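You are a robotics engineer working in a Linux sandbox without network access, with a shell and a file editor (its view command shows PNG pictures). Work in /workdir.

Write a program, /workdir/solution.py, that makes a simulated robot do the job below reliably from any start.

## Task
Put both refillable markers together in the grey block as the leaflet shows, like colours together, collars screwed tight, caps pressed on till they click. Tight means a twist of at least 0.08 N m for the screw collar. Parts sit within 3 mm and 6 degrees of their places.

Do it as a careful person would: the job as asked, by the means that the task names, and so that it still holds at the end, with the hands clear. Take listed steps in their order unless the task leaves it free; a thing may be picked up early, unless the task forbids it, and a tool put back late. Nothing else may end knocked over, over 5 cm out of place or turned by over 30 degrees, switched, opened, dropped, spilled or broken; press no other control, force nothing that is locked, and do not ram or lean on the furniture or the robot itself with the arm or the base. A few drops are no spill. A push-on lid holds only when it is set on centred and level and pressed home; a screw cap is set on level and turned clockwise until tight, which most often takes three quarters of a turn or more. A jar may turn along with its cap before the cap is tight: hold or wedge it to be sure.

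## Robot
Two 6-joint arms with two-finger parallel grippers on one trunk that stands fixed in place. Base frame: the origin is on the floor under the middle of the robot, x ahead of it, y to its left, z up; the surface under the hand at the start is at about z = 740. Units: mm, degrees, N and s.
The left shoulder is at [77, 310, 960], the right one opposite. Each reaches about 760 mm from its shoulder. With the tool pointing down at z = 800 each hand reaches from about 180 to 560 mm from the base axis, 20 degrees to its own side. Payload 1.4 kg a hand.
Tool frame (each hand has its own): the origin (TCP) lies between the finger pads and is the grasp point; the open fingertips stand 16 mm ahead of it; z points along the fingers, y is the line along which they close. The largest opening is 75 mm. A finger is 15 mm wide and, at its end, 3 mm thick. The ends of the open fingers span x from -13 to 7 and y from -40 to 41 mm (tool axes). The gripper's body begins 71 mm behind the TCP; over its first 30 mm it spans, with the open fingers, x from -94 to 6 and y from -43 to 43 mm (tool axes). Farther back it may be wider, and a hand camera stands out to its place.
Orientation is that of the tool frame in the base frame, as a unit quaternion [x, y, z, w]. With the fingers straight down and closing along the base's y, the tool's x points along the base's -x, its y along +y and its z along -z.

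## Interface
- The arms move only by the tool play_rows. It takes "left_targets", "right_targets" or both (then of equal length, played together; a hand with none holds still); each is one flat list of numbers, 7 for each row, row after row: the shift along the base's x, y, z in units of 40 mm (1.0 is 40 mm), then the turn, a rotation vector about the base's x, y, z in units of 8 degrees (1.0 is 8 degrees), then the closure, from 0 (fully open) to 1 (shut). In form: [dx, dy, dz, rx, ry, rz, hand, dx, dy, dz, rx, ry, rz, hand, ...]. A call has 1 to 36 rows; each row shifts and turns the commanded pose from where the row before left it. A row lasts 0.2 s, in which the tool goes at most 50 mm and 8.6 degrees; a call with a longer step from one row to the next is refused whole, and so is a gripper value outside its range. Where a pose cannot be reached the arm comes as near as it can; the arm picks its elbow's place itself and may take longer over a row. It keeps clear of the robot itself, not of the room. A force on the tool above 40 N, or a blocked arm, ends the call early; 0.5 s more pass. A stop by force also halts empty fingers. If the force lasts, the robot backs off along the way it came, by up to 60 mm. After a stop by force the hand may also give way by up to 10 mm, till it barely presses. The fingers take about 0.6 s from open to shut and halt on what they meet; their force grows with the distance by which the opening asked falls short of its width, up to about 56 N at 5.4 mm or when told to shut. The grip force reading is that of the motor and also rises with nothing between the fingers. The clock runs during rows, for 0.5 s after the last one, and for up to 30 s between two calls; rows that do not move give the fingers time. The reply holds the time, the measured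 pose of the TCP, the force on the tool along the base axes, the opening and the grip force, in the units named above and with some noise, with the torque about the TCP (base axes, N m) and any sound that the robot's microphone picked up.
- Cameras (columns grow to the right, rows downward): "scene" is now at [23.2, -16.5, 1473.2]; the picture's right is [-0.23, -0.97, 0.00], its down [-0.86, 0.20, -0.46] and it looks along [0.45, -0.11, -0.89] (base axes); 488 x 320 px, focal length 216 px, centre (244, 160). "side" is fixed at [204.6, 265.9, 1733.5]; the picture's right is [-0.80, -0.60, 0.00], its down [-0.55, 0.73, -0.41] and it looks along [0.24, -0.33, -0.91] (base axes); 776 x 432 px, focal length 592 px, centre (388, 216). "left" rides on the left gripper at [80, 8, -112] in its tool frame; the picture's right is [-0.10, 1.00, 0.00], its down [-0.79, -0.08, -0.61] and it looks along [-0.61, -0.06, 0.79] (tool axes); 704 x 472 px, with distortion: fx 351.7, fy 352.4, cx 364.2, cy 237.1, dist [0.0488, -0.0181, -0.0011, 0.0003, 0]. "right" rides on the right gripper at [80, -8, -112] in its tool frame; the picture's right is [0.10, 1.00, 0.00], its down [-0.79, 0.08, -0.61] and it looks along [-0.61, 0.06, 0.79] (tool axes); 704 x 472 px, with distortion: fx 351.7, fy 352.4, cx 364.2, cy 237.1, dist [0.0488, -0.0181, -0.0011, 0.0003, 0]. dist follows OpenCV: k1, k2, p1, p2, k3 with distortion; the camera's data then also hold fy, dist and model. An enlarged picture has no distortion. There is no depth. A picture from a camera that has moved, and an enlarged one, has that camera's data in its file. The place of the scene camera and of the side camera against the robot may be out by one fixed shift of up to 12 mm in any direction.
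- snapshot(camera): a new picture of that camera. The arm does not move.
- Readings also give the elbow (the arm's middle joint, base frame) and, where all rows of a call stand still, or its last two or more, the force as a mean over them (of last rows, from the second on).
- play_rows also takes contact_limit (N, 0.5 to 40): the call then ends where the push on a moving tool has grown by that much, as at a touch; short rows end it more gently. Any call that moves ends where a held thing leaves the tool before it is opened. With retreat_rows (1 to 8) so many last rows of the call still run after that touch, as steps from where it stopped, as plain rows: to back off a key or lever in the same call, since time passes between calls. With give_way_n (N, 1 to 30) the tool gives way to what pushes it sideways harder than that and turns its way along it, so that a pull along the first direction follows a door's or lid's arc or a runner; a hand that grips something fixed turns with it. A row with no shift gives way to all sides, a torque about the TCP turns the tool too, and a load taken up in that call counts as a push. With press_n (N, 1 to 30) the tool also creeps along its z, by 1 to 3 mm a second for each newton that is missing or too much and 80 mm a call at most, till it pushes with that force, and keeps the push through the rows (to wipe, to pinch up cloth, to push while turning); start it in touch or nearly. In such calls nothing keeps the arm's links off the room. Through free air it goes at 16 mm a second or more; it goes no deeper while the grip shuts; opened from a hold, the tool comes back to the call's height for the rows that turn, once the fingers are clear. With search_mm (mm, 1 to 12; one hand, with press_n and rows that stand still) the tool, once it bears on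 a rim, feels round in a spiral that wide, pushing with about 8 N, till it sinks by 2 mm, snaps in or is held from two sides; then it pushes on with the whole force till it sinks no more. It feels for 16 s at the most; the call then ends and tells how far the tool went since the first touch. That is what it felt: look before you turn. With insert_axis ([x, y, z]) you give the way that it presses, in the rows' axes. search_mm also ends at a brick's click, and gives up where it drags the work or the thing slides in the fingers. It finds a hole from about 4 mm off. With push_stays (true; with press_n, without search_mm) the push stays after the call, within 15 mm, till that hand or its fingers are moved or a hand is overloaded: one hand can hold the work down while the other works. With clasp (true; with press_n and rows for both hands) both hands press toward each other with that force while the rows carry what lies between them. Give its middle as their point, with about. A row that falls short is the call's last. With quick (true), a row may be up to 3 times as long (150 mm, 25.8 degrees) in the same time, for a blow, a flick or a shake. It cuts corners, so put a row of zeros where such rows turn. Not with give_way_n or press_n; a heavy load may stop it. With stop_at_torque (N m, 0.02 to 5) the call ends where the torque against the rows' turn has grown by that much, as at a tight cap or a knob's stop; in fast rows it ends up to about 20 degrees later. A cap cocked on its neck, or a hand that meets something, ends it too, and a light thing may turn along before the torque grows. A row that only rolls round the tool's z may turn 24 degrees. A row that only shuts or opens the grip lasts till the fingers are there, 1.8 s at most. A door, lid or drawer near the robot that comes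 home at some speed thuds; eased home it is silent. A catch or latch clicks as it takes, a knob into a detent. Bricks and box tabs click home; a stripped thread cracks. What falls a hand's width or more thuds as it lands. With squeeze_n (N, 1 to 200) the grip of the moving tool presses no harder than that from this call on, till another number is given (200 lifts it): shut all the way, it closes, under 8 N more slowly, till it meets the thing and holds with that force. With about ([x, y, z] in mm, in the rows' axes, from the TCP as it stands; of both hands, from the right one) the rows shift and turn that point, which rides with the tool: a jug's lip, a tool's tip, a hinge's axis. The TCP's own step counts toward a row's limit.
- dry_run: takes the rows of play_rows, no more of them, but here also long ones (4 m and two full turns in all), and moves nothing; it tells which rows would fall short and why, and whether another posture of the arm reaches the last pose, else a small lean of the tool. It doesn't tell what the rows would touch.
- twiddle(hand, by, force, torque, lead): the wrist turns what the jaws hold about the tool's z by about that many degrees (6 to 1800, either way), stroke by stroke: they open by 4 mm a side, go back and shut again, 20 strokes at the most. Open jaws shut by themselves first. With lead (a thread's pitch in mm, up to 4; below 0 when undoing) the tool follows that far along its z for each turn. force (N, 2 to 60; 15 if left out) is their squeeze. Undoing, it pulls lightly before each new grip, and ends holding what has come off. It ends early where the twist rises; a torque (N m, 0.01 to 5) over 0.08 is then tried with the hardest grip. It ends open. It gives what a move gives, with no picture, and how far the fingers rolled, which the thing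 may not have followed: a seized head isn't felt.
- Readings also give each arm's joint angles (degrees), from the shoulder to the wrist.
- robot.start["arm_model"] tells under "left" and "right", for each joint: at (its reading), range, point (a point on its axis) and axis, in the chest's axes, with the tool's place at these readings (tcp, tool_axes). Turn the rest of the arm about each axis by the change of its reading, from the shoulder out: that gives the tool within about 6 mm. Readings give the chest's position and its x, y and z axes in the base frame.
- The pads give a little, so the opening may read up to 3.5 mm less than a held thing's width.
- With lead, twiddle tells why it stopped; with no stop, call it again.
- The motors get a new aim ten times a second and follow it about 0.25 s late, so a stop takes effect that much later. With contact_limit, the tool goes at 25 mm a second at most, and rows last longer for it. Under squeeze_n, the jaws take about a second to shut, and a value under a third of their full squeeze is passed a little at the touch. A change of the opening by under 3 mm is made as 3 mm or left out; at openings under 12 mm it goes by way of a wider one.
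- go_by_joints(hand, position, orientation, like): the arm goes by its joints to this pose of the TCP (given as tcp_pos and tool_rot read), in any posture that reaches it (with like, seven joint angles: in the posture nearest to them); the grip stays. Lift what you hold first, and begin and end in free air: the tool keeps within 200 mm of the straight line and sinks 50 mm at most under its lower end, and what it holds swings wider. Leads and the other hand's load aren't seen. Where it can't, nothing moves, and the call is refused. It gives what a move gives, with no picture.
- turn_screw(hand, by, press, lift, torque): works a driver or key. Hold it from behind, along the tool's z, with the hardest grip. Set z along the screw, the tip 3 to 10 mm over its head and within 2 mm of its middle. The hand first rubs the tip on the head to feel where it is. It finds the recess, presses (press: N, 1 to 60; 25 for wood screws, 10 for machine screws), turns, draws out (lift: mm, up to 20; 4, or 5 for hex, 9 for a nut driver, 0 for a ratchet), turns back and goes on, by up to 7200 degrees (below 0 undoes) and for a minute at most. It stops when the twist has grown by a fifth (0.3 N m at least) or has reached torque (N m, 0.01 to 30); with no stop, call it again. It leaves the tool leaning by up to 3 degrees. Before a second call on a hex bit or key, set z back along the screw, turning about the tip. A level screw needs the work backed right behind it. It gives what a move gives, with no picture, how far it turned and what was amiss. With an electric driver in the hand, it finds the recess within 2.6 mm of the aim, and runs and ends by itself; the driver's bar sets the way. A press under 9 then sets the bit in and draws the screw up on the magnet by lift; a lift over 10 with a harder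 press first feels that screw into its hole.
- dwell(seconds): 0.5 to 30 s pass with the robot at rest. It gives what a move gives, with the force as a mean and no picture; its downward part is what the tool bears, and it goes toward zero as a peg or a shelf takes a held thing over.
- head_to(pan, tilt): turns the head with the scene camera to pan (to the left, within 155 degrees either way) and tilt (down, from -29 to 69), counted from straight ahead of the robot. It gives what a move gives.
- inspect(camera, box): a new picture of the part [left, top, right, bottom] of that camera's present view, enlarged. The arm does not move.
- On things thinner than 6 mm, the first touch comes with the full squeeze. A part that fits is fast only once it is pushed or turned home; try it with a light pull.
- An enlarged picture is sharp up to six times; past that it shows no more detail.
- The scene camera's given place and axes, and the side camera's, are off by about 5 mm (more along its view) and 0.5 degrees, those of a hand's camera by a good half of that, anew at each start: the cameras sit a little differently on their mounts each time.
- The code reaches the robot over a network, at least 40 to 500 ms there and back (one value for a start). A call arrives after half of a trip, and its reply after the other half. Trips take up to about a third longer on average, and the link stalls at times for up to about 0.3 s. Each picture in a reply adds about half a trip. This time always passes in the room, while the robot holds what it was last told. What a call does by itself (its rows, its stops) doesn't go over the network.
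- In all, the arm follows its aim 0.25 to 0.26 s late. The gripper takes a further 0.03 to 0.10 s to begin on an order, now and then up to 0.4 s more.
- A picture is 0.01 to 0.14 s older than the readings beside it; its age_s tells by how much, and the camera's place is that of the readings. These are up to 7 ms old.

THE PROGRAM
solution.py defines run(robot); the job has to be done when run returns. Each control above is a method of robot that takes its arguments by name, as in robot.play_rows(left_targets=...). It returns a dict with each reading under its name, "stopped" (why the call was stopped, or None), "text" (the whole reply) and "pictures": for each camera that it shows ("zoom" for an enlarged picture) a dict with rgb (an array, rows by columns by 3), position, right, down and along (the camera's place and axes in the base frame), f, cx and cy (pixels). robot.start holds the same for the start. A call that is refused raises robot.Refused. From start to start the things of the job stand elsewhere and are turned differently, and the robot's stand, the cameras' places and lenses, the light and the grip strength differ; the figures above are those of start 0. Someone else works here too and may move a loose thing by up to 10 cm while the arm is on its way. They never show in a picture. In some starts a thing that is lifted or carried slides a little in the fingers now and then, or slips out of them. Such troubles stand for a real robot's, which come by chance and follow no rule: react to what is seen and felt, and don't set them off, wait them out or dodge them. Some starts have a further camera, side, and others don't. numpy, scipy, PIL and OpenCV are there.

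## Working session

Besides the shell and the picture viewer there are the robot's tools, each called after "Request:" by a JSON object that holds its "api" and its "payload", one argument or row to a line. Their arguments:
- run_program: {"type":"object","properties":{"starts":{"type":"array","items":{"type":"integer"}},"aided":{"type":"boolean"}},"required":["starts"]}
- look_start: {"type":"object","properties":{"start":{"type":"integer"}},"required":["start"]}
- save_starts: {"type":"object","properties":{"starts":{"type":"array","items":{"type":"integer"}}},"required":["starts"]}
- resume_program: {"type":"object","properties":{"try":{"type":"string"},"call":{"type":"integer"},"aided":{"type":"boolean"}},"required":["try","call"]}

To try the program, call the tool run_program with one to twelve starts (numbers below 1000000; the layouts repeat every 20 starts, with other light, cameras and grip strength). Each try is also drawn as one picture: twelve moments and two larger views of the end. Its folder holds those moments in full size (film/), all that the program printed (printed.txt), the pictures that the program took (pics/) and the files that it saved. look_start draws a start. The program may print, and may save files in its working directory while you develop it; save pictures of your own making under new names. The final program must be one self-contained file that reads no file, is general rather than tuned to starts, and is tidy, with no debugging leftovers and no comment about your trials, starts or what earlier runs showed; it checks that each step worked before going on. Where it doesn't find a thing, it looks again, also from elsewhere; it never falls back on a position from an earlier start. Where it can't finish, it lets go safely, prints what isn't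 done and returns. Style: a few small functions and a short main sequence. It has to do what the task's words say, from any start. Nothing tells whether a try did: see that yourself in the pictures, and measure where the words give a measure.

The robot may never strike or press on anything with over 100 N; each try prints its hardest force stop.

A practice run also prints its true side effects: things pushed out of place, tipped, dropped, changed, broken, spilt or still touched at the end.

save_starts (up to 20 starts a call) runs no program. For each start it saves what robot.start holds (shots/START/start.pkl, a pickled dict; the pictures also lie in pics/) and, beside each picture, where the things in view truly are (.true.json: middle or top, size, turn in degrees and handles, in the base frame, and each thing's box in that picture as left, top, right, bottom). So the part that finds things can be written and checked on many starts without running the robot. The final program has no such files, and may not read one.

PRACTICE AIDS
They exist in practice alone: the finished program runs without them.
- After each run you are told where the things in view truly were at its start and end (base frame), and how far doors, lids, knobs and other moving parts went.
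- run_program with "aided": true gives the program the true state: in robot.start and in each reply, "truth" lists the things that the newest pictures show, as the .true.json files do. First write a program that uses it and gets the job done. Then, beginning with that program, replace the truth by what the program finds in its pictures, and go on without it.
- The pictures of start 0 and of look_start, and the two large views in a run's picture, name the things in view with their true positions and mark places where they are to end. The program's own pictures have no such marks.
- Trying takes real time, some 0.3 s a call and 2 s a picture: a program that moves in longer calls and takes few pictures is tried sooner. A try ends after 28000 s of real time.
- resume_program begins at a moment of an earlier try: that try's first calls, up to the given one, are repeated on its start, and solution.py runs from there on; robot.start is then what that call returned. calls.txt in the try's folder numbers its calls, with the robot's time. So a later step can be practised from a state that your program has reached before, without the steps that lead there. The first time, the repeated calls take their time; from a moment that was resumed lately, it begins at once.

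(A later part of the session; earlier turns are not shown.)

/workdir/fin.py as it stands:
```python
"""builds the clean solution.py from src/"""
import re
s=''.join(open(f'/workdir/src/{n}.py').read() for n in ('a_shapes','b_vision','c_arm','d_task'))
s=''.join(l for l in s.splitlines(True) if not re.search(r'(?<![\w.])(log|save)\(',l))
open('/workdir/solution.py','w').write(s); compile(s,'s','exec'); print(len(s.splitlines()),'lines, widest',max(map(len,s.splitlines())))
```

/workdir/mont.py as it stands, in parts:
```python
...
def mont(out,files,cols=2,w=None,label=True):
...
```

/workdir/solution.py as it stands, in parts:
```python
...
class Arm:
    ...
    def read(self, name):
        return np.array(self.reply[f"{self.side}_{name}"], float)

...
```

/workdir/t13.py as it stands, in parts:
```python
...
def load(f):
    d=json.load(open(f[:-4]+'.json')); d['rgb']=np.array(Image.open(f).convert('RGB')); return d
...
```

```bash
cd /workdir && python3 - <<'EOF'
import pickle,numpy as np
for run,spans in (('031_start103',((420,490,1),(598,667,-1))),('031_start114',((470,520,1),(650,700,-1)))):
    R=pickle.load(open(f'runs/{run}/rows.pkl','rb'))
    for a,b,s in spans:
        out=[]
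        for n,h,k,t in R:
            if h=='truth' and a<=n<=b:
                c=[x for x in t if x['name']=='screw collar' and abs(x['centre'][1]-45*s)<10]
                bb=[x for x in t if x['name']=='marker barrel' and abs(x['centre'][1]-45*s)<10]
                bl=[x for x in t if x['name']=='filling block']
                if c: out.append(f"{n}:{c[0]['yaw']:.0f}/{bb[0]['yaw'] if bb else 0:.0f}/{bl[0]['yaw'] if bl else 0:.0f}")
        print(run,s,' '.join(out))
EOF
```

```text
031_start103 1 420:-51/-92/-90 421:-51/-92/-90 422:-50/-91/-90 423:-83/-91/-90 424:-83/-91/-90 425:-83/-91/-90 426:-83/-91/-90 427:-83/-91/-90 428:-81/-89/-90 429:-81/-89/-90 430:-81/-89/-90 431:-81/-89/-90 432:-81/-89/-90 433:-81/-89/-90 434:-81/-89/-90 435:-81/-89/-90 436:-81/-89/-90 437:-81/-89/-90 438:-81/-89/-90 439:-81/-89/-90 440:-81/-89/-90 441:-81/-89/-90 442:-81/-89/-90 443:-81/-89/-90 444:-81/-89/-90 445:-81/-89/-90 446:-81/-89/-90 447:-81/-89/-90 448:-81/-89/-90 449:-81/-89/-90 450:-81/-89/-90 451:-81/-89/-90 452:-81/-89/-90 453:-81/-89/-90 454:-81/-89/-90 455:-81/-89/-90 456:-81/-89/-90 457:-81/-89/-90 458:-81/-89/-90 459:-81/-89/-90 460:-81/-89/-90 461:-81/-89/-90 462:-81/-89/-90 463:-81/-89/-90 464:-81/-89/-90 465:-83/-91/-90 466:-83/-91/-90 467:-84/-92/-90 468:-84/-92/-90 469:-84/-92/-90 470:-84/-92/-90 471:-84/-92/-90 472:-84/-92/-90 473:-84/-92/-90 474:-84/-92/-90 475:-84/-92/-90 476:-84/-92/-90 477:-84/-92/-90 478:-84/-92/-90 479:-84/-92/-90 480:-84/-92/-90 481:-84/-92/-90 482:-84/-92/-90 483:-84/-92/-90 484:-84/-92/-90 485:-84/-92/-90 486:-84/-92/-90 487:-84/-92/-90 488:-84/-92/-90 489:-84/-92/-90 490:-84/-92/-90
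031_start103 -1 598:-57/-92/-90 599:-57/-92/-90 600:-82/-91/-90 601:-82/-91/-90 602:-82/-91/-90 603:-82/-91/-90 604:-82/-91/-90 605:-82/-91/-90 606:-81/-91/-90 607:-81/-91/-90 608:-81/-91/-90 609:-81/-91/-90 610:-81/-91/-90 611:-81/-91/-90 612:-81/-91/-90 613:-81/-91/-90 614:-81/-91/-90 615:-81/-91/-90 616:-81/-91/-90 617:-81/-91/-90 618:-81/-91/-90 619:-81/-91/-90 620:-81/-91/-90 621:-81/-91/-90 622:-81/-91/-90 623:-81/-91/-90 624:-81/-91/-90 625:-81/-91/-90 626:-81/-91/-90 627:-81/-91/-90 628:-81/-91/-90 629:-81/-91/-90 630:-81/-91/-90 631:-81/-91/-90 632:-81/-91/-90 633:-81/-91/-90 634:-81/-91/-90 635:-81/-91/-90 636:-81/-91/-90 637:-81/-91/-90 638:-81/-91/-90 639:-81/-91/-90 640:-81/-91/-90 641:-81/-91/-90 642:-83/-92/-90 643:-83/-92/-90 644:-83/-93/-90 645:-83/-93/-90 646:-83/-93/-90 647:-83/-93/-90 648:-83/-92/-90 649:-83/-92/-90 650:-83/-92/-90 651:-83/-92/-90 652:-83/-92/-90 653:-83/-92/-90 654:-83/-92/-90 655:-83/-92/-90 656:-83/-92/-90 657:-83/-92/-90 658:-83/-93/-90 659:-83/-93/-90 660:-84/-93/-90 661:-84/-93/-90 662:-84/-93/-90 663:-84/-93/-90 664:-84/-93/-90 665:-84/-93/-90 666:-83/-92/-90 667:-83/-92/-90
031_start114 1 470:-98/-89/-90 471:-98/-89/-90 472:-98/-89/-90 473:-98/-89/-90 474:-98/-89/-90 475:-98/-89/-90 476:-98/-89/-90 477:-98/-89/-90 478:-98/-89/-90 479:-98/-89/-90 480:-98/-89/-90 481:-98/-89/-90 482:-98/-89/-90 483:-98/-89/-90 484:-98/-89/-90 485:-98/-89/-90 486:-98/-89/-90 487:-98/-89/-90 488:-98/-89/-90 489:-98/-89/-90 490:-98/-89/-90 491:-98/-89/-90 492:-98/-89/-90 493:-98/-89/-90 494:-98/-89/-90 495:-100/-91/-90 496:-100/-91/-90 497:-101/-92/-90 498:-101/-92/-90 499:-101/-92/-90 500:-101/-92/-90 501:-101/-92/-90 502:-101/-92/-90 503:-101/-93/-90 504:-101/-93/-90 505:-102/-93/-90 506:-102/-93/-90 507:-102/-93/-90 508:-102/-93/-90 509:-102/-93/-90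 510:-102/-93/-90 511:-102/-93/-90 512:-102/-93/-90 513:-102/-93/-90 514:-102/-93/-90 515:-102/-93/-90 516:-101/-93/-90 517:-101/-93/-90 518:-101/-93/-90 519:-100/-91/-90 520:-100/-91/-90
031_start114 -1 650:-80/-89/-90 651:-80/-89/-90 652:-80/-89/-90 653:-80/-89/-90 654:-80/-89/-90 655:-80/-89/-90 656:-80/-89/-90 657:-80/-89/-90 658:-80/-89/-90 659:-80/-89/-90 660:-80/-89/-90 661:-80/-89/-90 662:-80/-89/-90 663:-80/-89/-90 664:-80/-89/-90 665:-80/-89/-90 666:-80/-89/-90 667:-80/-89/-90 668:-80/-89/-90 669:-80/-89/-90 670:-80/-89/-90 671:-80/-89/-90 672:-80/-89/-90 673:-80/-89/-90 674:-80/-89/-90 675:-80/-89/-90 676:-81/-90/-90 677:-81/-90/-90 678:-83/-92/-90 679:-83/-92/-90 680:-84/-93/-90 681:-84/-93/-90 682:-84/-93/-90 683:-84/-93/-90 684:-84/-93/-90 685:-84/-93/-90 686:-84/-92/-90 687:-84/-92/-90 688:-84/-92/-90 689:-84/-92/-90 690:-84/-92/-90 691:-84/-92/-90 692:-84/-93/-90 693:-84/-93/-90 694:-84/-93/-90 695:-84/-93/-90 696:-84/-93/-90 697:-84/-93/-90 698:-84/-93/-90 699:-84/-93/-90 700:-83/-92/-90
```

```bash
cd /workdir && python3 fin.py && python3 -m pyflakes solution.py 2>&1 | head; python3 - <<'EOF'
import ast,re
s=open('/workdir/solution.py').read(); t=ast.parse(s)
names=[n.name for n in ast.walk(t) if isinstance(n,(ast.FunctionDef,ast.ClassDef))]+[x.id for n in t.body if isinstance(n,ast.Assign) for tt in n.targets for x in ast.walk(tt) if isinstance(x,ast.Name)]
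print([n for n in names if len(re.findall(r'\b'+n+r'\b',s))<2])
EOF
cp solution.py bak/final_032.py; df -h /workdir | tail -1
```

```text
1036 lines, widest 138
python3.13: No module named pyflakes
['run']
/dev/vda        252G  3.6G   78G   5% /
```

Request:
{"api": "run_program", "payload": {
  "starts": [127,128,129,130,131,132,133,134,135,136]
}}

```text
start 127: the program ran to its end; ended at 1202 s after 756 calls; force stops 0; side effects: none; picture: runs/032_start127/film.png
truly, at the start (base frame, mm): marker barrel middle [610.0, 135.0, 792.0], turned -90.0 degrees; mixing ball middle [470.0, 230.0, 760.0], turned -90.0 degrees; paint valve middle [470.0, 130.0, 765.0], turned -90.0 degrees; foam ring middle [535.0, 205.0, 755.0], turned -90.0 degrees; felt nib middle [470.0, 180.0, 767.0], turned -90.0 degrees; marker barrel middle [610.0, -135.0, 792.0], turned -90.0 degrees; mixing ball middle [470.0, -230.0, 760.0], turned -90.0 degrees; paint valve middle [470.0, -130.0, 765.0], turned -90.0 degrees; foam ring middle [535.0, -205.0, 755.0], turned -90.0 degrees; felt nib middle [470.0, -180.0, 767.0], turned -90.0 degrees; screw collar middle [537.0, 135.0, 771.0], turned -90.0 degrees; marker cap middle [610.0, 210.0, 782.0], turned -90.0 degrees; screw collar middle [537.0, -135.0, 771.0], turned -90.0 degrees; marker cap middle [610.0, -210.0, 782.0], turned -90.0 degrees
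truly, at the end (base frame, mm): marker barrel middle [541.0, 45.0, 801.0], turned -90.0 degrees; mixing ball middle [541.0, 43.0, 781.0], turned -110.0 degrees; paint valve middle [541.0, 45.0, 840.0], turned -90.0 degrees; foam ring middle [541.0, 45.0, 850.0], turned -99.0 degrees; felt nib middle [541.0, 44.0, 873.0], turned -102.0 degrees; marker barrel middle [541.0, -45.0, 801.0], turned -90.0 degrees; mixing ball middle [542.0, -45.0, 781.0], turned -58.0 degrees; paint valve middle [541.0, -44.0, 840.0], turned -90.0 degrees; foam ring middle [541.0, -44.0, 850.0], turned -78.0 degrees; felt nib middle [541.0, -44.0, 873.0], turned -81.0 degrees; screw collar middle [541.0, 45.0, 850.0], turned -99.0 degrees; marker cap middle [541.0, 45.0, 862.0], turned -110.0 degrees; screw collar middle [541.0, -45.0, 850.0], turned -81.0 degrees; marker cap middle [541.0, -45.0, 862.0], turned -70.0 degrees; filling block middle [540.0, 0.0, 762.0], turned -90.0 degrees; marker ware board middle [540.0, 0.0, 749.0], turned -90.0 degrees
Both markers are put together.

start 128: the program ran to its end; ended at 1180 s after 734 calls; force stops 0; side effects: none; picture: runs/032_start128/film.png
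truly, at the start (base frame, mm): marker barrel middle [610.0, 135.0, 792.0], turned -90.0 degrees; mixing ball middle [470.0, 230.0, 760.0], turned -90.0 degrees; paint valve middle [470.0, 130.0, 765.0], turned -90.0 degrees; foam ring middle [535.0, 205.0, 755.0], turned -90.0 degrees; felt nib middle [470.0, 180.0, 767.0], turned -90.0 degrees; marker barrel middle [610.0, -135.0, 792.0], turned -90.0 degrees; mixing ball middle [470.0, -230.0, 760.0], turned -90.0 degrees; paint valve middle [470.0, -130.0, 765.0], turned -90.0 degrees; foam ring middle [535.0, -205.0, 755.0], turned -90.0 degrees; felt nib middle [470.0, -180.0, 767.0], turned -90.0 degrees; screw collar middle [537.0, 135.0, 771.0], turned -90.0 degrees; marker cap middle [610.0, 210.0, 782.0], turned -90.0 degrees; screw collar middle [537.0, -135.0, 771.0], turned -90.0 degrees; marker cap middle [610.0, -210.0, 782.0], turned -90.0 degrees
truly, at the end (base frame, mm): marker barrel middle [541.0, 45.0, 801.0], turned -90.0 degrees; mixing ball middle [542.0, 43.0, 781.0], turned -130.0 degrees; paint valve middle [541.0, 44.0, 840.0], turned -90.0 degrees; foam ring middle [541.0, 44.0, 850.0], turned -106.0 degrees; felt nib middle [541.0, 45.0, 873.0], turned -104.0 degrees; marker barrel middle [540.0, -45.0, 801.0], turned -90.0 degrees; mixing ball middle [539.0, -46.0, 781.0], turned -79.0 degrees; paint valve middle [540.0, -45.0, 840.0], turned -84.0 degrees; foam ring middle [540.0, -45.0, 850.0], turned -73.0 degrees; felt nib middle [540.0, -45.0, 873.0], turned -73.0 degrees; screw collar middle [541.0, 45.0, 850.0], turned -99.0 degrees; marker cap middle [541.0, 45.0, 862.0], turned -110.0 degrees; screw collar middle [540.0, -45.0, 850.0], turned -82.0 degrees; marker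 cap middle [540.0, -45.0, 862.0], turned -69.0 degrees; filling block middle [540.0, 0.0, 762.0], turned -90.0 degrees; marker ware board middle [540.0, 0.0, 749.0], turned -90.0 degrees
Trouble: the left arm was stopped
Both markers are put together.

start 129: the program ran to its end; ended at 1198 s after 754 calls; force stops 0; side effects: none; picture: runs/032_start129/film.png
truly, at the start (base frame, mm): marker barrel middle [610.0, 135.0, 792.0], turned -90.0 degrees; mixing ball middle [470.0, 230.0, 760.0], turned -90.0 degrees; paint valve middle [470.0, 130.0, 765.0], turned -90.0 degrees; foam ring middle [535.0, 205.0, 755.0], turned -90.0 degrees; felt nib middle [470.0, 180.0, 767.0], turned -90.0 degrees; marker barrel middle [610.0, -135.0, 792.0], turned -90.0 degrees; mixing ball middle [470.0, -230.0, 760.0], turned -90.0 degrees; paint valve middle [470.0, -130.0, 765.0], turned -90.0 degrees; foam ring middle [535.0, -205.0, 755.0], turned -90.0 degrees; felt nib middle [470.0, -180.0, 767.0], turned -90.0 degrees; screw collar middle [537.0, 135.0, 771.0], turned -90.0 degrees; marker cap middle [610.0, 210.0, 782.0], turned -90.0 degrees; screw collar middle [537.0, -135.0, 771.0], turned -90.0 degrees; marker cap middle [610.0, -210.0, 782.0], turned -90.0 degrees
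truly, at the end (base frame, mm): marker barrel middle [540.0, 45.0, 801.0], turned -90.0 degrees; mixing ball middle [538.0, 44.0, 781.0], turned -92.0 degrees; paint valve middle [541.0, 45.0, 840.0], turned -103.0 degrees; foam ring middle [540.0, 45.0, 850.0], turned -116.0 degrees; felt nib middle [540.0, 44.0, 873.0], turned -96.0 degrees; marker barrel middle [540.0, -44.0, 801.0], turned -90.0 degrees; paint valve middle [541.0, -44.0, 840.0], turned -85.0 degrees; foam ring middle [541.0, -44.0, 850.0], turned -73.0 degrees; felt nib middle [541.0, -45.0, 873.0], turned -66.0 degrees; screw collar middle [540.0, 45.0, 850.0], turned -99.0 degrees; marker cap middle [540.0, 45.0, 862.0], turned -112.0 degrees; screw collar middle [540.0, -44.0, 850.0], turned -82.0 degrees; marker cap middle [540.0, -44.0, 862.0], turned -59.0 degrees; filling block middle [540.0, 0.0, 762.0], turned -90.0 degrees; marker ware board middle [540.0, 0.0, 749.0], turned -90.0 degrees
Trouble: the blue cap is not where it was
Both markers are put together.

start 130: the program ran to its end; ended at 1207 s after 748 calls; force stops 0; side effects: none; picture: runs/032_start130/film.png
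truly, at the start (base frame, mm): marker barrel middle [610.0, 135.0, 792.0], turned -90.0 degrees; mixing ball middle [470.0, 230.0, 760.0], turned -90.0 degrees; paint valve middle [470.0, 130.0, 765.0], turned -90.0 degrees; foam ring middle [535.0, 205.0, 755.0], turned -90.0 degrees; felt nib middle [470.0, 180.0, 767.0], turned -90.0 degrees; marker barrel middle [610.0, -135.0, 792.0], turned -90.0 degrees; mixing ball middle [470.0, -230.0, 760.0], turned -90.0 degrees; paint valve middle [470.0, -130.0, 765.0], turned -90.0 degrees; foam ring middle [535.0, -205.0, 755.0], turned -90.0 degrees; felt nib middle [470.0, -180.0, 767.0], turned -90.0 degrees; screw collar middle [537.0, 135.0, 771.0], turned -90.0 degrees; marker cap middle [610.0, 210.0, 782.0], turned -90.0 degrees; screw collar middle [537.0, -135.0, 771.0], turned -90.0 degrees; marker cap middle [610.0, -210.0, 782.0], turned -90.0 degrees
truly, at the end (base frame, mm): marker barrel middle [541.0, 44.0, 801.0], turned -90.0 degrees; mixing ball middle [541.0, 46.0, 781.0], turned -101.0 degrees; paint valve middle [540.0, 44.0, 840.0], turned -100.0 degrees; foam ring middle [540.0, 45.0, 850.0], turned -108.0 degrees; felt nib middle [541.0, 44.0, 873.0], turned -103.0 degrees; marker barrel middle [541.0, -45.0, 801.0], turned -90.0 degrees; paint valve middle [540.0, -45.0, 840.0], turned -99.0 degrees; foam ring middle [541.0, -45.0, 850.0], turned -79.0 degrees; felt nib middle [541.0, -45.0, 873.0], turned -77.0 degrees; screw collar middle [541.0, 44.0, 850.0], turned -97.0 degrees; marker cap middle [541.0, 44.0, 862.0], turned -111.0 degrees; screw collar middle [541.0, -45.0, 850.0], turned -81.0 degrees; marker cap middle [541.0, -45.0, 862.0], turned -68.0 degrees; filling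 block middle [540.0, 0.0, 762.0], turned -90.0 degrees; marker ware board middle [540.0, 0.0, 749.0], turned -90.0 degrees
Trouble: the left arm was stopped
Trouble: the blue collar has slipped
Both markers are put together.

start 131: the program ran to its end; ended at 1180 s after 853 calls; force stops 0; side effects: none; picture: runs/032_start131/film.png
truly, at the start (base frame, mm): marker barrel middle [610.0, 135.0, 792.0], turned -90.0 degrees; mixing ball middle [470.0, 230.0, 760.0], turned -90.0 degrees; paint valve middle [470.0, 130.0, 765.0], turned -90.0 degrees; foam ring middle [535.0, 205.0, 755.0], turned -90.0 degrees; felt nib middle [470.0, 180.0, 767.0], turned -90.0 degrees; marker barrel middle [610.0, -135.0, 792.0], turned -90.0 degrees; mixing ball middle [470.0, -230.0, 760.0], turned -90.0 degrees; paint valve middle [470.0, -130.0, 765.0], turned -90.0 degrees; foam ring middle [535.0, -205.0, 755.0], turned -90.0 degrees; felt nib middle [470.0, -180.0, 767.0], turned -90.0 degrees; screw collar middle [537.0, 135.0, 771.0], turned -90.0 degrees; marker cap middle [610.0, 210.0, 782.0], turned -90.0 degrees; screw collar middle [537.0, -135.0, 771.0], turned -90.0 degrees; marker cap middle [610.0, -210.0, 782.0], turned -90.0 degrees
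truly, at the end (base frame, mm): marker barrel middle [541.0, 45.0, 801.0], turned -90.0 degrees; mixing ball middle [542.0, 44.0, 781.0], turned -87.0 degrees; paint valve middle [541.0, 45.0, 840.0], turned -101.0 degrees; foam ring middle [542.0, 44.0, 850.0], turned -119.0 degrees; felt nib middle [541.0, 45.0, 873.0], turned -107.0 degrees; marker barrel middle [541.0, -45.0, 801.0], turned -89.0 degrees; mixing ball middle [539.0, -44.0, 781.0], turned -76.0 degrees; paint valve middle [541.0, -44.0, 840.0], turned -90.0 degrees; foam ring middle [540.0, -44.0, 850.0], turned -68.0 degrees; felt nib middle [541.0, -45.0, 873.0], turned -80.0 degrees; screw collar middle [541.0, 45.0, 850.0], turned -98.0 degrees; marker cap middle [541.0, 45.0, 862.0], turned -109.0 degrees; screw collar middle [541.0, -45.0, 850.0], turned -80.0 degrees; marker cap middle [541.0, -45.0, 862.0], turned -72.0 degrees; filling block middle [541.0, 0.0, 762.0], turned -90.0 degrees; marker ware board middle [540.0, 0.0, 749.0], turned -90.0 degrees
Trouble: the orange ring does not go in
Both markers are put together.

start 132: the program ran to its end; ended at 1146 s after 803 calls; force stops 0; side effects: none; picture: runs/032_start132/film.png
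truly, at the start (base frame, mm): marker barrel middle [610.0, 135.0, 792.0], turned -90.0 degrees; mixing ball middle [470.0, 230.0, 760.0], turned -90.0 degrees; paint valve middle [470.0, 130.0, 765.0], turned -90.0 degrees; foam ring middle [535.0, 205.0, 755.0], turned -90.0 degrees; felt nib middle [470.0, 180.0, 767.0], turned -90.0 degrees; marker barrel middle [610.0, -135.0, 792.0], turned -90.0 degrees; mixing ball middle [470.0, -230.0, 760.0], turned -90.0 degrees; paint valve middle [470.0, -130.0, 765.0], turned -90.0 degrees; foam ring middle [535.0, -205.0, 755.0], turned -90.0 degrees; felt nib middle [470.0, -180.0, 767.0], turned -90.0 degrees; screw collar middle [537.0, 135.0, 771.0], turned -90.0 degrees; marker cap middle [610.0, 210.0, 782.0], turned -90.0 degrees; screw collar middle [537.0, -135.0, 771.0], turned -90.0 degrees; marker cap middle [610.0, -210.0, 782.0], turned -90.0 degrees; filling block middle [540.0, 0.0, 762.0], turned -90.0 degrees; marker ware board middle [540.0, 0.0, 749.0], turned -90.0 degrees
truly, at the end (base frame, mm): marker barrel middle [541.0, 45.0, 801.0], turned -90.0 degrees; mixing ball middle [542.0, 45.0, 781.0], turned -112.0 degrees; paint valve middle [541.0, 45.0, 840.0], turned -106.0 degrees; foam ring middle [541.0, 45.0, 850.0], turned -115.0 degrees; felt nib middle [541.0, 45.0, 873.0], turned -101.0 degrees; marker barrel middle [540.0, -45.0, 801.0], turned -90.0 degrees; mixing ball middle [541.0, -43.0, 781.0], turned -67.0 degrees; paint valve middle [540.0, -45.0, 840.0], turned -93.0 degrees; foam ring middle [541.0, -45.0, 850.0], turned -72.0 degrees; felt nib middle [540.0, -45.0, 873.0], turned -80.0 degrees; screw collar middle [541.0, 45.0, 850.0], turned -99.0 degrees; marker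 cap middle [541.0, 45.0, 862.0], turned -108.0 degrees; screw collar middle [540.0, -45.0, 850.0], turned -81.0 degrees; marker cap middle [540.0, -45.0, 862.0], turned -70.0 degrees; filling block middle [540.0, 0.0, 762.0], turned -90.0 degrees; marker ware board middle [540.0, 0.0, 749.0], turned -90.0 degrees
Trouble: the right arm was stopped
Trouble: the left arm was stopped
Both markers are put together.

start 133: the program ran to its end; ended at 983 s after 722 calls; force stops 0; side effects: none; picture: runs/032_start133/film.png
truly, at the start (base frame, mm): marker barrel middle [610.0, 135.0, 792.0], turned -90.0 degrees; paint valve middle [470.0, 130.0, 765.0], turned -90.0 degrees; felt nib middle [470.0, 180.0, 767.0], turned -90.0 degrees; marker barrel middle [610.0, -135.0, 792.0], turned -90.0 degrees; mixing ball middle [470.0, -230.0, 760.0], turned -90.0 degrees; paint valve middle [470.0, -130.0, 765.0], turned -90.0 degrees; felt nib middle [470.0, -180.0, 767.0], turned -90.0 degrees; screw collar middle [537.0, 135.0, 771.0], turned -90.0 degrees; marker cap middle [610.0, 210.0, 782.0], turned -90.0 degrees; screw collar middle [537.0, -135.0, 771.0], turned -90.0 degrees; marker cap middle [610.0, -210.0, 782.0], turned -90.0 degrees
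truly, at the end (base frame, mm): marker barrel middle [541.0, 45.0, 801.0], turned -90.0 degrees; paint valve middle [541.0, 45.0, 840.0], turned -103.0 degrees; felt nib middle [541.0, 45.0, 873.0], turned -103.0 degrees; marker barrel middle [540.0, -45.0, 801.0], turned -90.0 degrees; paint valve middle [541.0, -45.0, 840.0], turned -79.0 degrees; screw collar middle [541.0, 45.0, 850.0], turned -99.0 degrees; marker cap middle [541.0, 45.0, 862.0], turned -111.0 degrees; screw collar middle [540.0, -45.0, 850.0], turned -82.0 degrees; marker cap middle [540.0, -45.0, 862.0], turned -69.0 degrees; filling block middle [540.0, 0.0, 762.0], turned -90.0 degrees; marker ware board middle [540.0, 0.0, 749.0], turned -90.0 degrees
Both markers are put together.

start 134: the program ran to its end; ended at 1263 s after 735 calls; force stops 0; side effects: none; picture: runs/032_start134/film.png
truly, at the start (base frame, mm): marker barrel middle [610.0, 135.0, 792.0], turned -90.0 degrees; mixing ball middle [470.0, 230.0, 760.0], turned -90.0 degrees; paint valve middle [470.0, 130.0, 765.0], turned -90.0 degrees; foam ring middle [535.0, 205.0, 755.0], turned -90.0 degrees; felt nib middle [470.0, 180.0, 767.0], turned -90.0 degrees; marker barrel middle [610.0, -135.0, 792.0], turned -90.0 degrees; mixing ball middle [470.0, -230.0, 760.0], turned -90.0 degrees; paint valve middle [470.0, -130.0, 765.0], turned -90.0 degrees; foam ring middle [535.0, -205.0, 755.0], turned -90.0 degrees; felt nib middle [470.0, -180.0, 767.0], turned -90.0 degrees; screw collar middle [537.0, 135.0, 771.0], turned -90.0 degrees; marker cap middle [610.0, 210.0, 782.0], turned -90.0 degrees; screw collar middle [537.0, -135.0, 771.0], turned -90.0 degrees; marker cap middle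 [610.0, -210.0, 782.0], turned -90.0 degrees; filling block middle [540.0, 0.0, 762.0], turned -90.0 degrees; marker ware board middle [540.0, 0.0, 749.0], turned -90.0 degrees
truly, at the end (base frame, mm): marker barrel middle [540.0, 45.0, 801.0], turned -90.0 degrees; mixing ball middle [541.0, 46.0, 781.0], turned -65.0 degrees; paint valve middle [540.0, 45.0, 840.0], turned -93.0 degrees; foam ring middle [540.0, 45.0, 850.0], turned -103.0 degrees; felt nib middle [541.0, 45.0, 873.0], turned -102.0 degrees; marker barrel middle [540.0, -45.0, 801.0], turned -90.0 degrees; mixing ball middle [538.0, -44.0, 781.0], turned -75.0 degrees; paint valve middle [541.0, -45.0, 840.0], turned -84.0 degrees; foam ring middle [542.0, -45.0, 850.0], turned -67.0 degrees; felt nib middle [541.0, -45.0, 873.0], turned -80.0 degrees; screw collar middle [540.0, 45.0, 850.0], turned -98.0 degrees; marker cap middle [540.0, 45.0, 862.0], turned -110.0 degrees; screw collar middle [540.0, -45.0, 850.0], turned -82.0 degrees; marker cap middle [540.0, -45.0, 862.0], turned -70.0 degrees; filling block middle [540.0, 0.0, 762.0], turned -90.0 degrees; marker ware board middle [540.0, 0.0, 749.0], turned -90.0 degrees
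Both markers are put together.

start 135: the program ran to its end; ended at 1126 s after 786 calls; force stops 0; side effects: none; picture: runs/032_start135/film.png
truly, at the start (base frame, mm): marker barrel middle [610.0, 135.0, 792.0], turned -90.0 degrees; mixing ball middle [470.0, 230.0, 760.0], turned -90.0 degrees; paint valve middle [470.0, 130.0, 765.0], turned -90.0 degrees; foam ring middle [535.0, 205.0, 755.0], turned -90.0 degrees; felt nib middle [470.0, 180.0, 767.0], turned -90.0 degrees; marker barrel middle [610.0, -135.0, 792.0], turned -90.0 degrees; paint valve middle [470.0, -130.0, 765.0], turned -90.0 degrees; foam ring middle [535.0, -205.0, 755.0], turned -90.0 degrees; felt nib middle [470.0, -180.0, 767.0], turned -90.0 degrees; screw collar middle [537.0, 135.0, 771.0], turned -90.0 degrees; marker cap middle [610.0, 210.0, 782.0], turned -90.0 degrees; screw collar middle [537.0, -135.0, 771.0], turned -90.0 degrees; marker cap middle [610.0, -210.0, 782.0], turned -90.0 degrees
truly, at the end (base frame, mm): marker barrel middle [541.0, 45.0, 801.0], turned -90.0 degrees; mixing ball middle [541.0, 47.0, 781.0], turned -107.0 degrees; paint valve middle [541.0, 45.0, 840.0], turned -83.0 degrees; foam ring middle [541.0, 45.0, 850.0], turned -96.0 degrees; felt nib middle [541.0, 45.0, 873.0], turned -103.0 degrees; marker barrel middle [540.0, -45.0, 801.0], turned -90.0 degrees; paint valve middle [541.0, -45.0, 840.0], turned -89.0 degrees; foam ring middle [541.0, -46.0, 850.0], turned -70.0 degrees; felt nib middle [540.0, -45.0, 873.0], turned -70.0 degrees; screw collar middle [541.0, 45.0, 850.0], turned -99.0 degrees; marker cap middle [541.0, 45.0, 862.0], turned -109.0 degrees; screw collar middle [540.0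, -45.0, 850.0], turned -81.0 degrees; marker cap middle [540.0, -45.0, 862.0], turned -68.0 degrees; filling block middle [540.0, 0.0, 762.0], turned -90.0 degrees; marker ware board middle [540.0, 0.0, 749.0], turned -90.0 degrees
Both markers are put together.

start 136: the program ran to its end; ended at 1575 s after 962 calls; force stops 0; side effects: none; picture: runs/032_start136/film.png
truly, at the start (base frame, mm): marker barrel middle [610.0, 135.0, 792.0], turned -90.0 degrees; paint valve middle [470.0, 130.0, 765.0], turned -90.0 degrees; foam ring middle [535.0, 205.0, 755.0], turned -90.0 degrees; felt nib middle [470.0, 180.0, 767.0], turned -90.0 degrees; marker barrel middle [610.0, -135.0, 792.0], turned -90.0 degrees; paint valve middle [470.0, -130.0, 765.0], turned -90.0 degrees; foam ring middle [535.0, -205.0, 755.0], turned -90.0 degrees; felt nib middle [470.0, -180.0, 767.0], turned -90.0 degrees; screw collar middle [537.0, 135.0, 771.0], turned -90.0 degrees; marker cap middle [610.0, 210.0, 782.0], turned -90.0 degrees; screw collar middle [537.0, -135.0, 771.0], turned -90.0 degrees; marker cap middle [610.0, -210.0, 782.0], turned -90.0 degrees
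truly, at the end (base frame, mm): marker barrel middle [540.0, 45.0, 801.0], turned -90.0 degrees; paint valve middle [540.0, 45.0, 840.0], turned -98.0 degrees; foam ring middle [539.0, 45.0, 850.0], turned -111.0 degrees; felt nib middle [540.0, 46.0, 873.0], turned -104.0 degrees; marker barrel middle [541.0, -44.0, 801.0], turned -90.0 degrees; paint valve middle [542.0, -44.0, 840.0], turned -83.0 degrees; foam ring middle [542.0, -44.0, 850.0], turned -63.0 degrees; felt nib middle [541.0, -44.0, 873.0], turned -66.0 degrees; screw collar middle [540.0, 45.0, 850.0], turned -98.0 degrees; marker cap middle [540.0, 45.0, 862.0], turned -110.0 degrees; screw collar middle [541.0, -44.0, 850.0], turned -81.0 degrees; marker cap middle [161.0, -373.0, 757.0], turned 44.0 degrees; filling block middle [540.0, 0.0, 762.0], turned -90.0 degrees; marker ware board middle [540.0, 0.0, 749.0], turned -90.0 degrees
Trouble: the right arm was stopped
Trouble: the blue cap does not go in
Trouble: the blue marker is not where it was
Trouble: the blue cap does not go in
Trouble: the right arm was stopped
Trouble: the blue cap is not where it was
Not done: blue cap
```

```bash
cd /workdir; head -5 runs/032_start128/calls.txt | cut -c1-250; for s in 128 130 131 132 136; do echo == $s; grep -n -i "stop\|left the\|slip\|thud" runs/032_start$s/calls.txt | grep -v "torque" | cut -c1-260; done; ls runs/032_start136/pics | wc -l
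```

```text
1 1.5 s play_rows
2 3.6 s play_rows
3 4.7 s play_rows
4 6.8 s play_rows
5 8.2 s head_to
== 128
== 130
== 131
== 132
== 136
802
```

View /workdir/runs/032_start136/film.png

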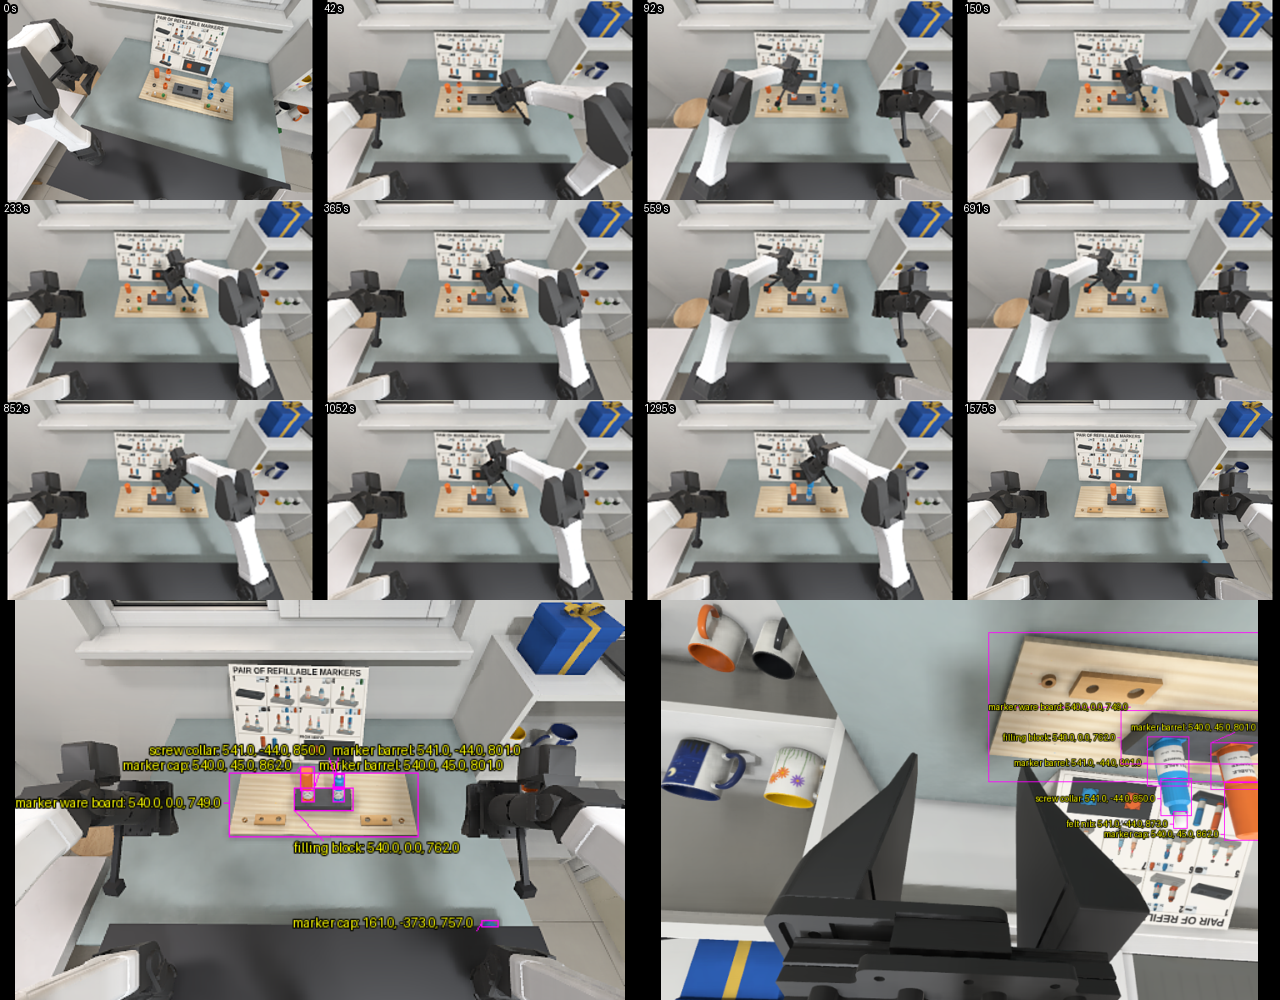

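```bash
cd /workdir && cat mont.py; ls runs/032_start136/pics | tail -400 | grep png | tr '\n' ' ' | cut -c1-2500; echo; awk '$1>=690' runs/032_start136/calls.txt | awk '{printf "%s:%s%s ", $1, int($2), substr($4,1,1)}'
```

```text
import sys,cv2,numpy as np
def mont(out,files,cols=2,w=None,label=True):
    ims=[cv2.imread(f) if isinstance(f,str) else f for f in files]
    if w is None: w=ims[0].shape[1]
    h=int(w*ims[0].shape[0]/ims[0].shape[1])
    ims=[cv2.resize(i,(w,h),interpolation=cv2.INTER_CUBIC if w>i.shape[1] else cv2.INTER_AREA) for i in ims]
    if label:
        for i,f in zip(ims,files):
            if isinstance(f,str): cv2.putText(i,f.split('/')[-1][:-4],(3,12),0,0.42,(0,255,255),1)
    while len(ims)%cols: ims.append(ims[0]*0)
    cv2.imwrite(out,np.vstack([np.hstack(ims[i:i+cols]) for i in range(0,len(ims),cols)]))
if __name__=='__main__':
    mont('/workdir/pics/m.png',sys.argv[3:],int(sys.argv[1]),int(sys.argv[2]))
444_zoom.png 450_zoom.png 455_zoom.png 461_zoom.png 466_zoom.png 471_zoom.png 477_zoom.png 482_zoom.png 487_zoom.png 493_zoom.png 498_zoom.png 503_zoom.png 508_zoom.png 511_zoom.png 514_zoom.png 516_zoom.png 519_zoom.png 522_zoom.png 523_zoom.png 525_zoom.png 526_zoom.png 528_zoom.png 530_zoom.png 532_zoom.png 534_zoom.png 536_zoom.png 538_zoom.png 541_zoom.png 543_zoom.png 544_zoom.png 546_zoom.png 547_zoom.png 552_zoom.png 557_zoom.png 563_zoom.png 568_zoom.png 573_zoom.png 578_zoom.png 584_zoom.png 589_zoom.png 594_zoom.png 599_zoom.png 605_zoom.png 610_zoom.png 615_zoom.png 620_zoom.png 626_zoom.png 631_zoom.png 636_zoom.png 639_zoom.png 641_zoom.png 643_zoom.png 646_zoom.png 649_zoom.png 650_zoom.png 652_zoom.png 653_zoom.png 656_zoom.png 658_zoom.png 660_zoom.png 662_zoom.png 667_zoom.png 670_zoom.png 672_zoom.png 674_zoom.png 676_zoom.png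 679_zoom.png 682_zoom.png 683_zoom.png 685_zoom.png 686_zoom.png 688_zoom.png 690_zoom.png 693_zoom.png 695_zoom.png 697_zoom.png 699_zoom.png 704_zoom.png 707_zoom.png 709_zoom.png 711_zoom.png 714_zoom.png 717_zoom.png 718_zoom.png 720_zoom.png 721_zoom.png 723_zoom.png 725_zoom.png 727_zoom.png 730_zoom.png 732_zoom.png 734_zoom.png 736_zoom.png 738_zoom.png 740_zoom.png 750_zoom.png 755_zoom.png 758_zoom.png 760_zoom.png 762_zoom.png 764_zoom.png 767_zoom.png 774_zoom.png 779_zoom.png 781_zoom.png 783_zoom.png 786_zoom.png 791_zoom.png 793_zoom.png 798_zoom.png 800_zoom.png 802_zoom.png 804_zoom.png 807_zoom.png 811_zoom.png 813_zoom.png 818_zoom.png 820_zoom.png 822_zoom.png 825_zoom.png 828_zoom.png 829_zoom.png 831_zoom.png 832_zoom.png 834_zoom.png 836_zoom.png 838_zoom.png 840_zoom.png 842_zoom.png 844_zoom.png 846_zoom.png 849_zoom.png 851_zoom.png 853_zoom.png 855_zoom.png 857_zoom.png 859_zoom.png 861_zoom.png 863_zoom.png 865_zoom.png 867_zoom.png 869_zoom.png 871_zoom.png 873_zoom.png 875_zoom.png 877_zoom.png 879_zoom.png 881_zoom.png 886_zoom.png 889_zoom.png 894_zoom.png 895_zoom.png 896_zoom.png 899_zoom.png 901_zoom.png 903_zoom.png 906_zoom.png 909_zoom.png 910_zoom.png 912_zoom.png 913_zoom.png 915_zoom.png 917_zoom.png 919_zoom.png 921_zoom.png 923_zoom.png 925_zoom.png 927_zoom.png 929_zoom.png 935_zoom.png 936_zoom.png 938_zoom.png 939_zoom.png 941_zoom.png 943_zoom.png 945_zoom.png 947_zoom.png 949_zoom.png 951_zoom.png 953_zoom.png 955_zoom.png 957_zoom.png 959_zoom.png 961_zoom.png 963_zoom.png 965_zoom.png 967_zoom.png 969_zoom.png 971_zoom.png 973_zoom.png 975_zoom.png 977_zoom.png 983_

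690:1135i 691:1137p 692:1138p 693:1140p 694:1144p 695:1144i 696:1146p 697:1149p 698:1149i 699:1152p 700:1153i 701:1156p 702:1156i 703:1159p 704:1159i 705:1162p 706:1163p 707:1164i 708:1167p 709:1168p 710:1170p 711:1171p 712:1174p 713:1174i 714:1176p 715:1179p 716:1180p 717:1181p 718:1181i 719:1185p 720:1185i 721:1188p 722:1189i 723:1191p 724:1193p 725:1193i 726:1196p 727:1197p 728:1198p 729:1202p 730:1202i 731:1205p 732:1205i 733:1208p 734:1209p 735:1210p 736:1213p 737:1213i 738:1216p 739:1216i 740:1219p 741:1220i 742:1223p 743:1223i 744:1225p 745:1227p 746:1227i 747:1229p 748:1233p 749:1233i 750:1235p 751:1236i 752:1239p 753:1240p 754:1241p 755:1243p 756:1243i 757:1246p 758:1247i 759:1250p 760:1250i 761:1253p 762:1255p 763:1255i 764:1257p 765:1260p 766:1260i 767:1261i 768:1264p 769:1265i 770:1265i 771:1269p 772:1269i 773:1272p 774:1273i 775:1276p 776:1277i 777:1280p 778:1281i 779:1284p 780:1284i 781:1287p 782:1287i 783:1291p 784:1292i 785:1295p 786:1295i 787:1298p 788:1298i 789:1301p 790:1302i 791:1305p 792:1306i 793:1309p 794:1309i 795:1312p 796:1312i 797:1316p 798:1316i 799:1320p 800:1321i 801:1325p 802:1325i 803:1329p 804:1329i 805:1331p 806:1331i 807:1335p 808:1335i 809:1338p 810:1339i 811:1342p 812:1342i 813:1346p 814:1346i 815:1348p 816:1349i 817:1353p 818:1353i 819:1355p 820:1356p 821:1357p 822:1360p 823:1360i 824:1363p 825:1364i 826:1366p 827:1368p 828:1369p 829:1372p 830:1373i 831:1373i 832:1374i 833:1375p 834:1378p 835:1379i 836:1382p 837:1382i 838:1385p 839:1386i 840:1388p 841:1390p 842:1390i 843:1393p 844:1395p 845:1395i 846:1396i 847:1400p 848:1400i 849:1401i 850:1404p 851:1405i 852:1408p 853:1409i 854:1411p 855:1411i 856:1415p 857:1416i 858:1418p 859:1419i 860:1424p 861:1424i 862:1428p 863:1428i 864:1431p 865:1432i 866:1434p 867:1435p 868:1436p 869:1437p 870:1437i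 871:1438i 872:1441p 873:1441i 874:1442i 875:1445p 876:1445i 877:1448p 878:1448i 879:1452p 880:1452i 881:1455p 882:1456i 883:1458p 884:1458i 885:1462p 886:1462i 887:1466p 888:1466i 889:1469p 890:1469i 891:1472p 892:1472i 893:1476p 894:1476i 895:1478p 896:1478i 897:1482p 898:1482i 899:1486p 900:1486i 901:1489p 902:1489i 903:1491p 904:1491i 905:1495p 906:1496i 907:1499p 908:1499i 909:1502p 910:1502i 911:1506p 912:1506i 913:1508p 914:1509p 915:1510p 916:1513p 917:1513i 918:1516p 919:1516i 920:1519p 921:1520p 922:1522p 923:1525p 924:1525i 925:1526i 926:1527i 927:1528p 928:1531p 929:1531i 930:1534p 931:1535i 932:1538p 933:1538i 934:1541p 935:1542p 936:1543i 937:1546p 938:1547p 939:1549p 940:1550p 941:1553p 942:1553i 943:1553i 944:1554i 945:1555i 946:1555i 947:1556i 948:1556i 949:1557i 950:1557i 951:1558i 952:1559i 953:1559i 954:1560p 955:1564p 956:1564i 957:1567p 958:1567i 959:1569p 960:1570p 961:1571p 962:1574p 
```

```bash
cd /workdir && cat > pm.py <<'EOF'
import sys,glob,re
from mont import mont
run,cols,w,a,b=sys.argv[1],*map(int,sys.argv[2:6]); st=int(sys.argv[6]) if len(sys.argv)>6 else 1
calls=[int(l.split()[0]) for l in open(f'runs/{run}/calls.txt') if l.split()[-1] in('inspect','snapshot')]
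fs=sorted([f for f in glob.glob(f'runs/{run}/pics/*.png') if not f.split('/')[-1].startswith('000')],key=lambda f:int(f.split('/')[-1].split('_')[0]))
print(len(calls),len(fs))
import cv2
ims=[]
for c,f in list(zip(calls,fs)):
    if a<=c<=b:
        im=cv2.resize(cv2.imread(f),(w,w*2//3),interpolation=cv2.INTER_AREA); cv2.putText(im,str(c),(3,14),0,.5,(0,255,255),1); ims.append(im)
mont('pics/m.png',ims[::st],cols,w)
EOF
python3 pm.py 032_start136 8 220 710 830
```

```text
397 397
```

View /workdir/pics/m.png

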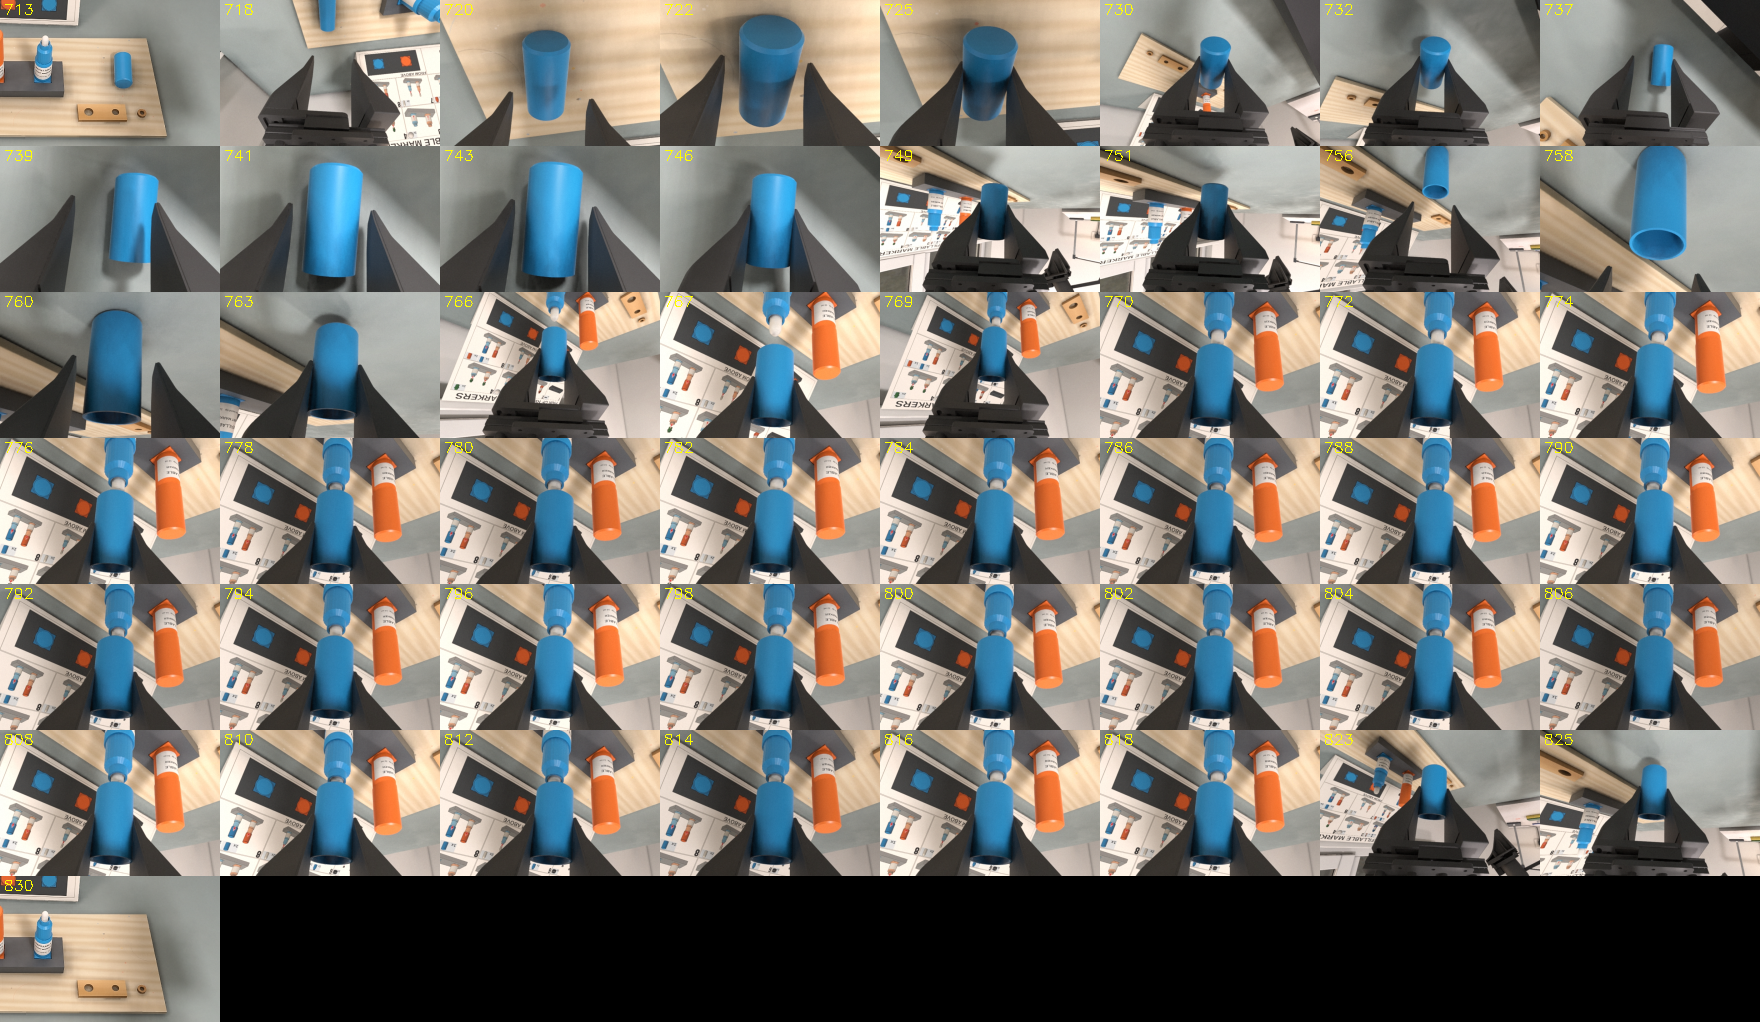

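```bash
cd /workdir && python3 pm.py 032_start136 8 220 686 713 && cp pics/m.png pics/m1.png && python3 pm.py 032_start136 8 220 830 875 && cp pics/m.png pics/m2.png && python3 pm.py 032_start136 8 220 917 962 && python3 -c "
import cv2,numpy as np
cv2.imwrite('pics/m.png',np.vstack([cv2.imread('pics/'+n) for n in ('m1.png','m2.png','m.png')]))"
```

```text
397 397
397 397
397 397
```

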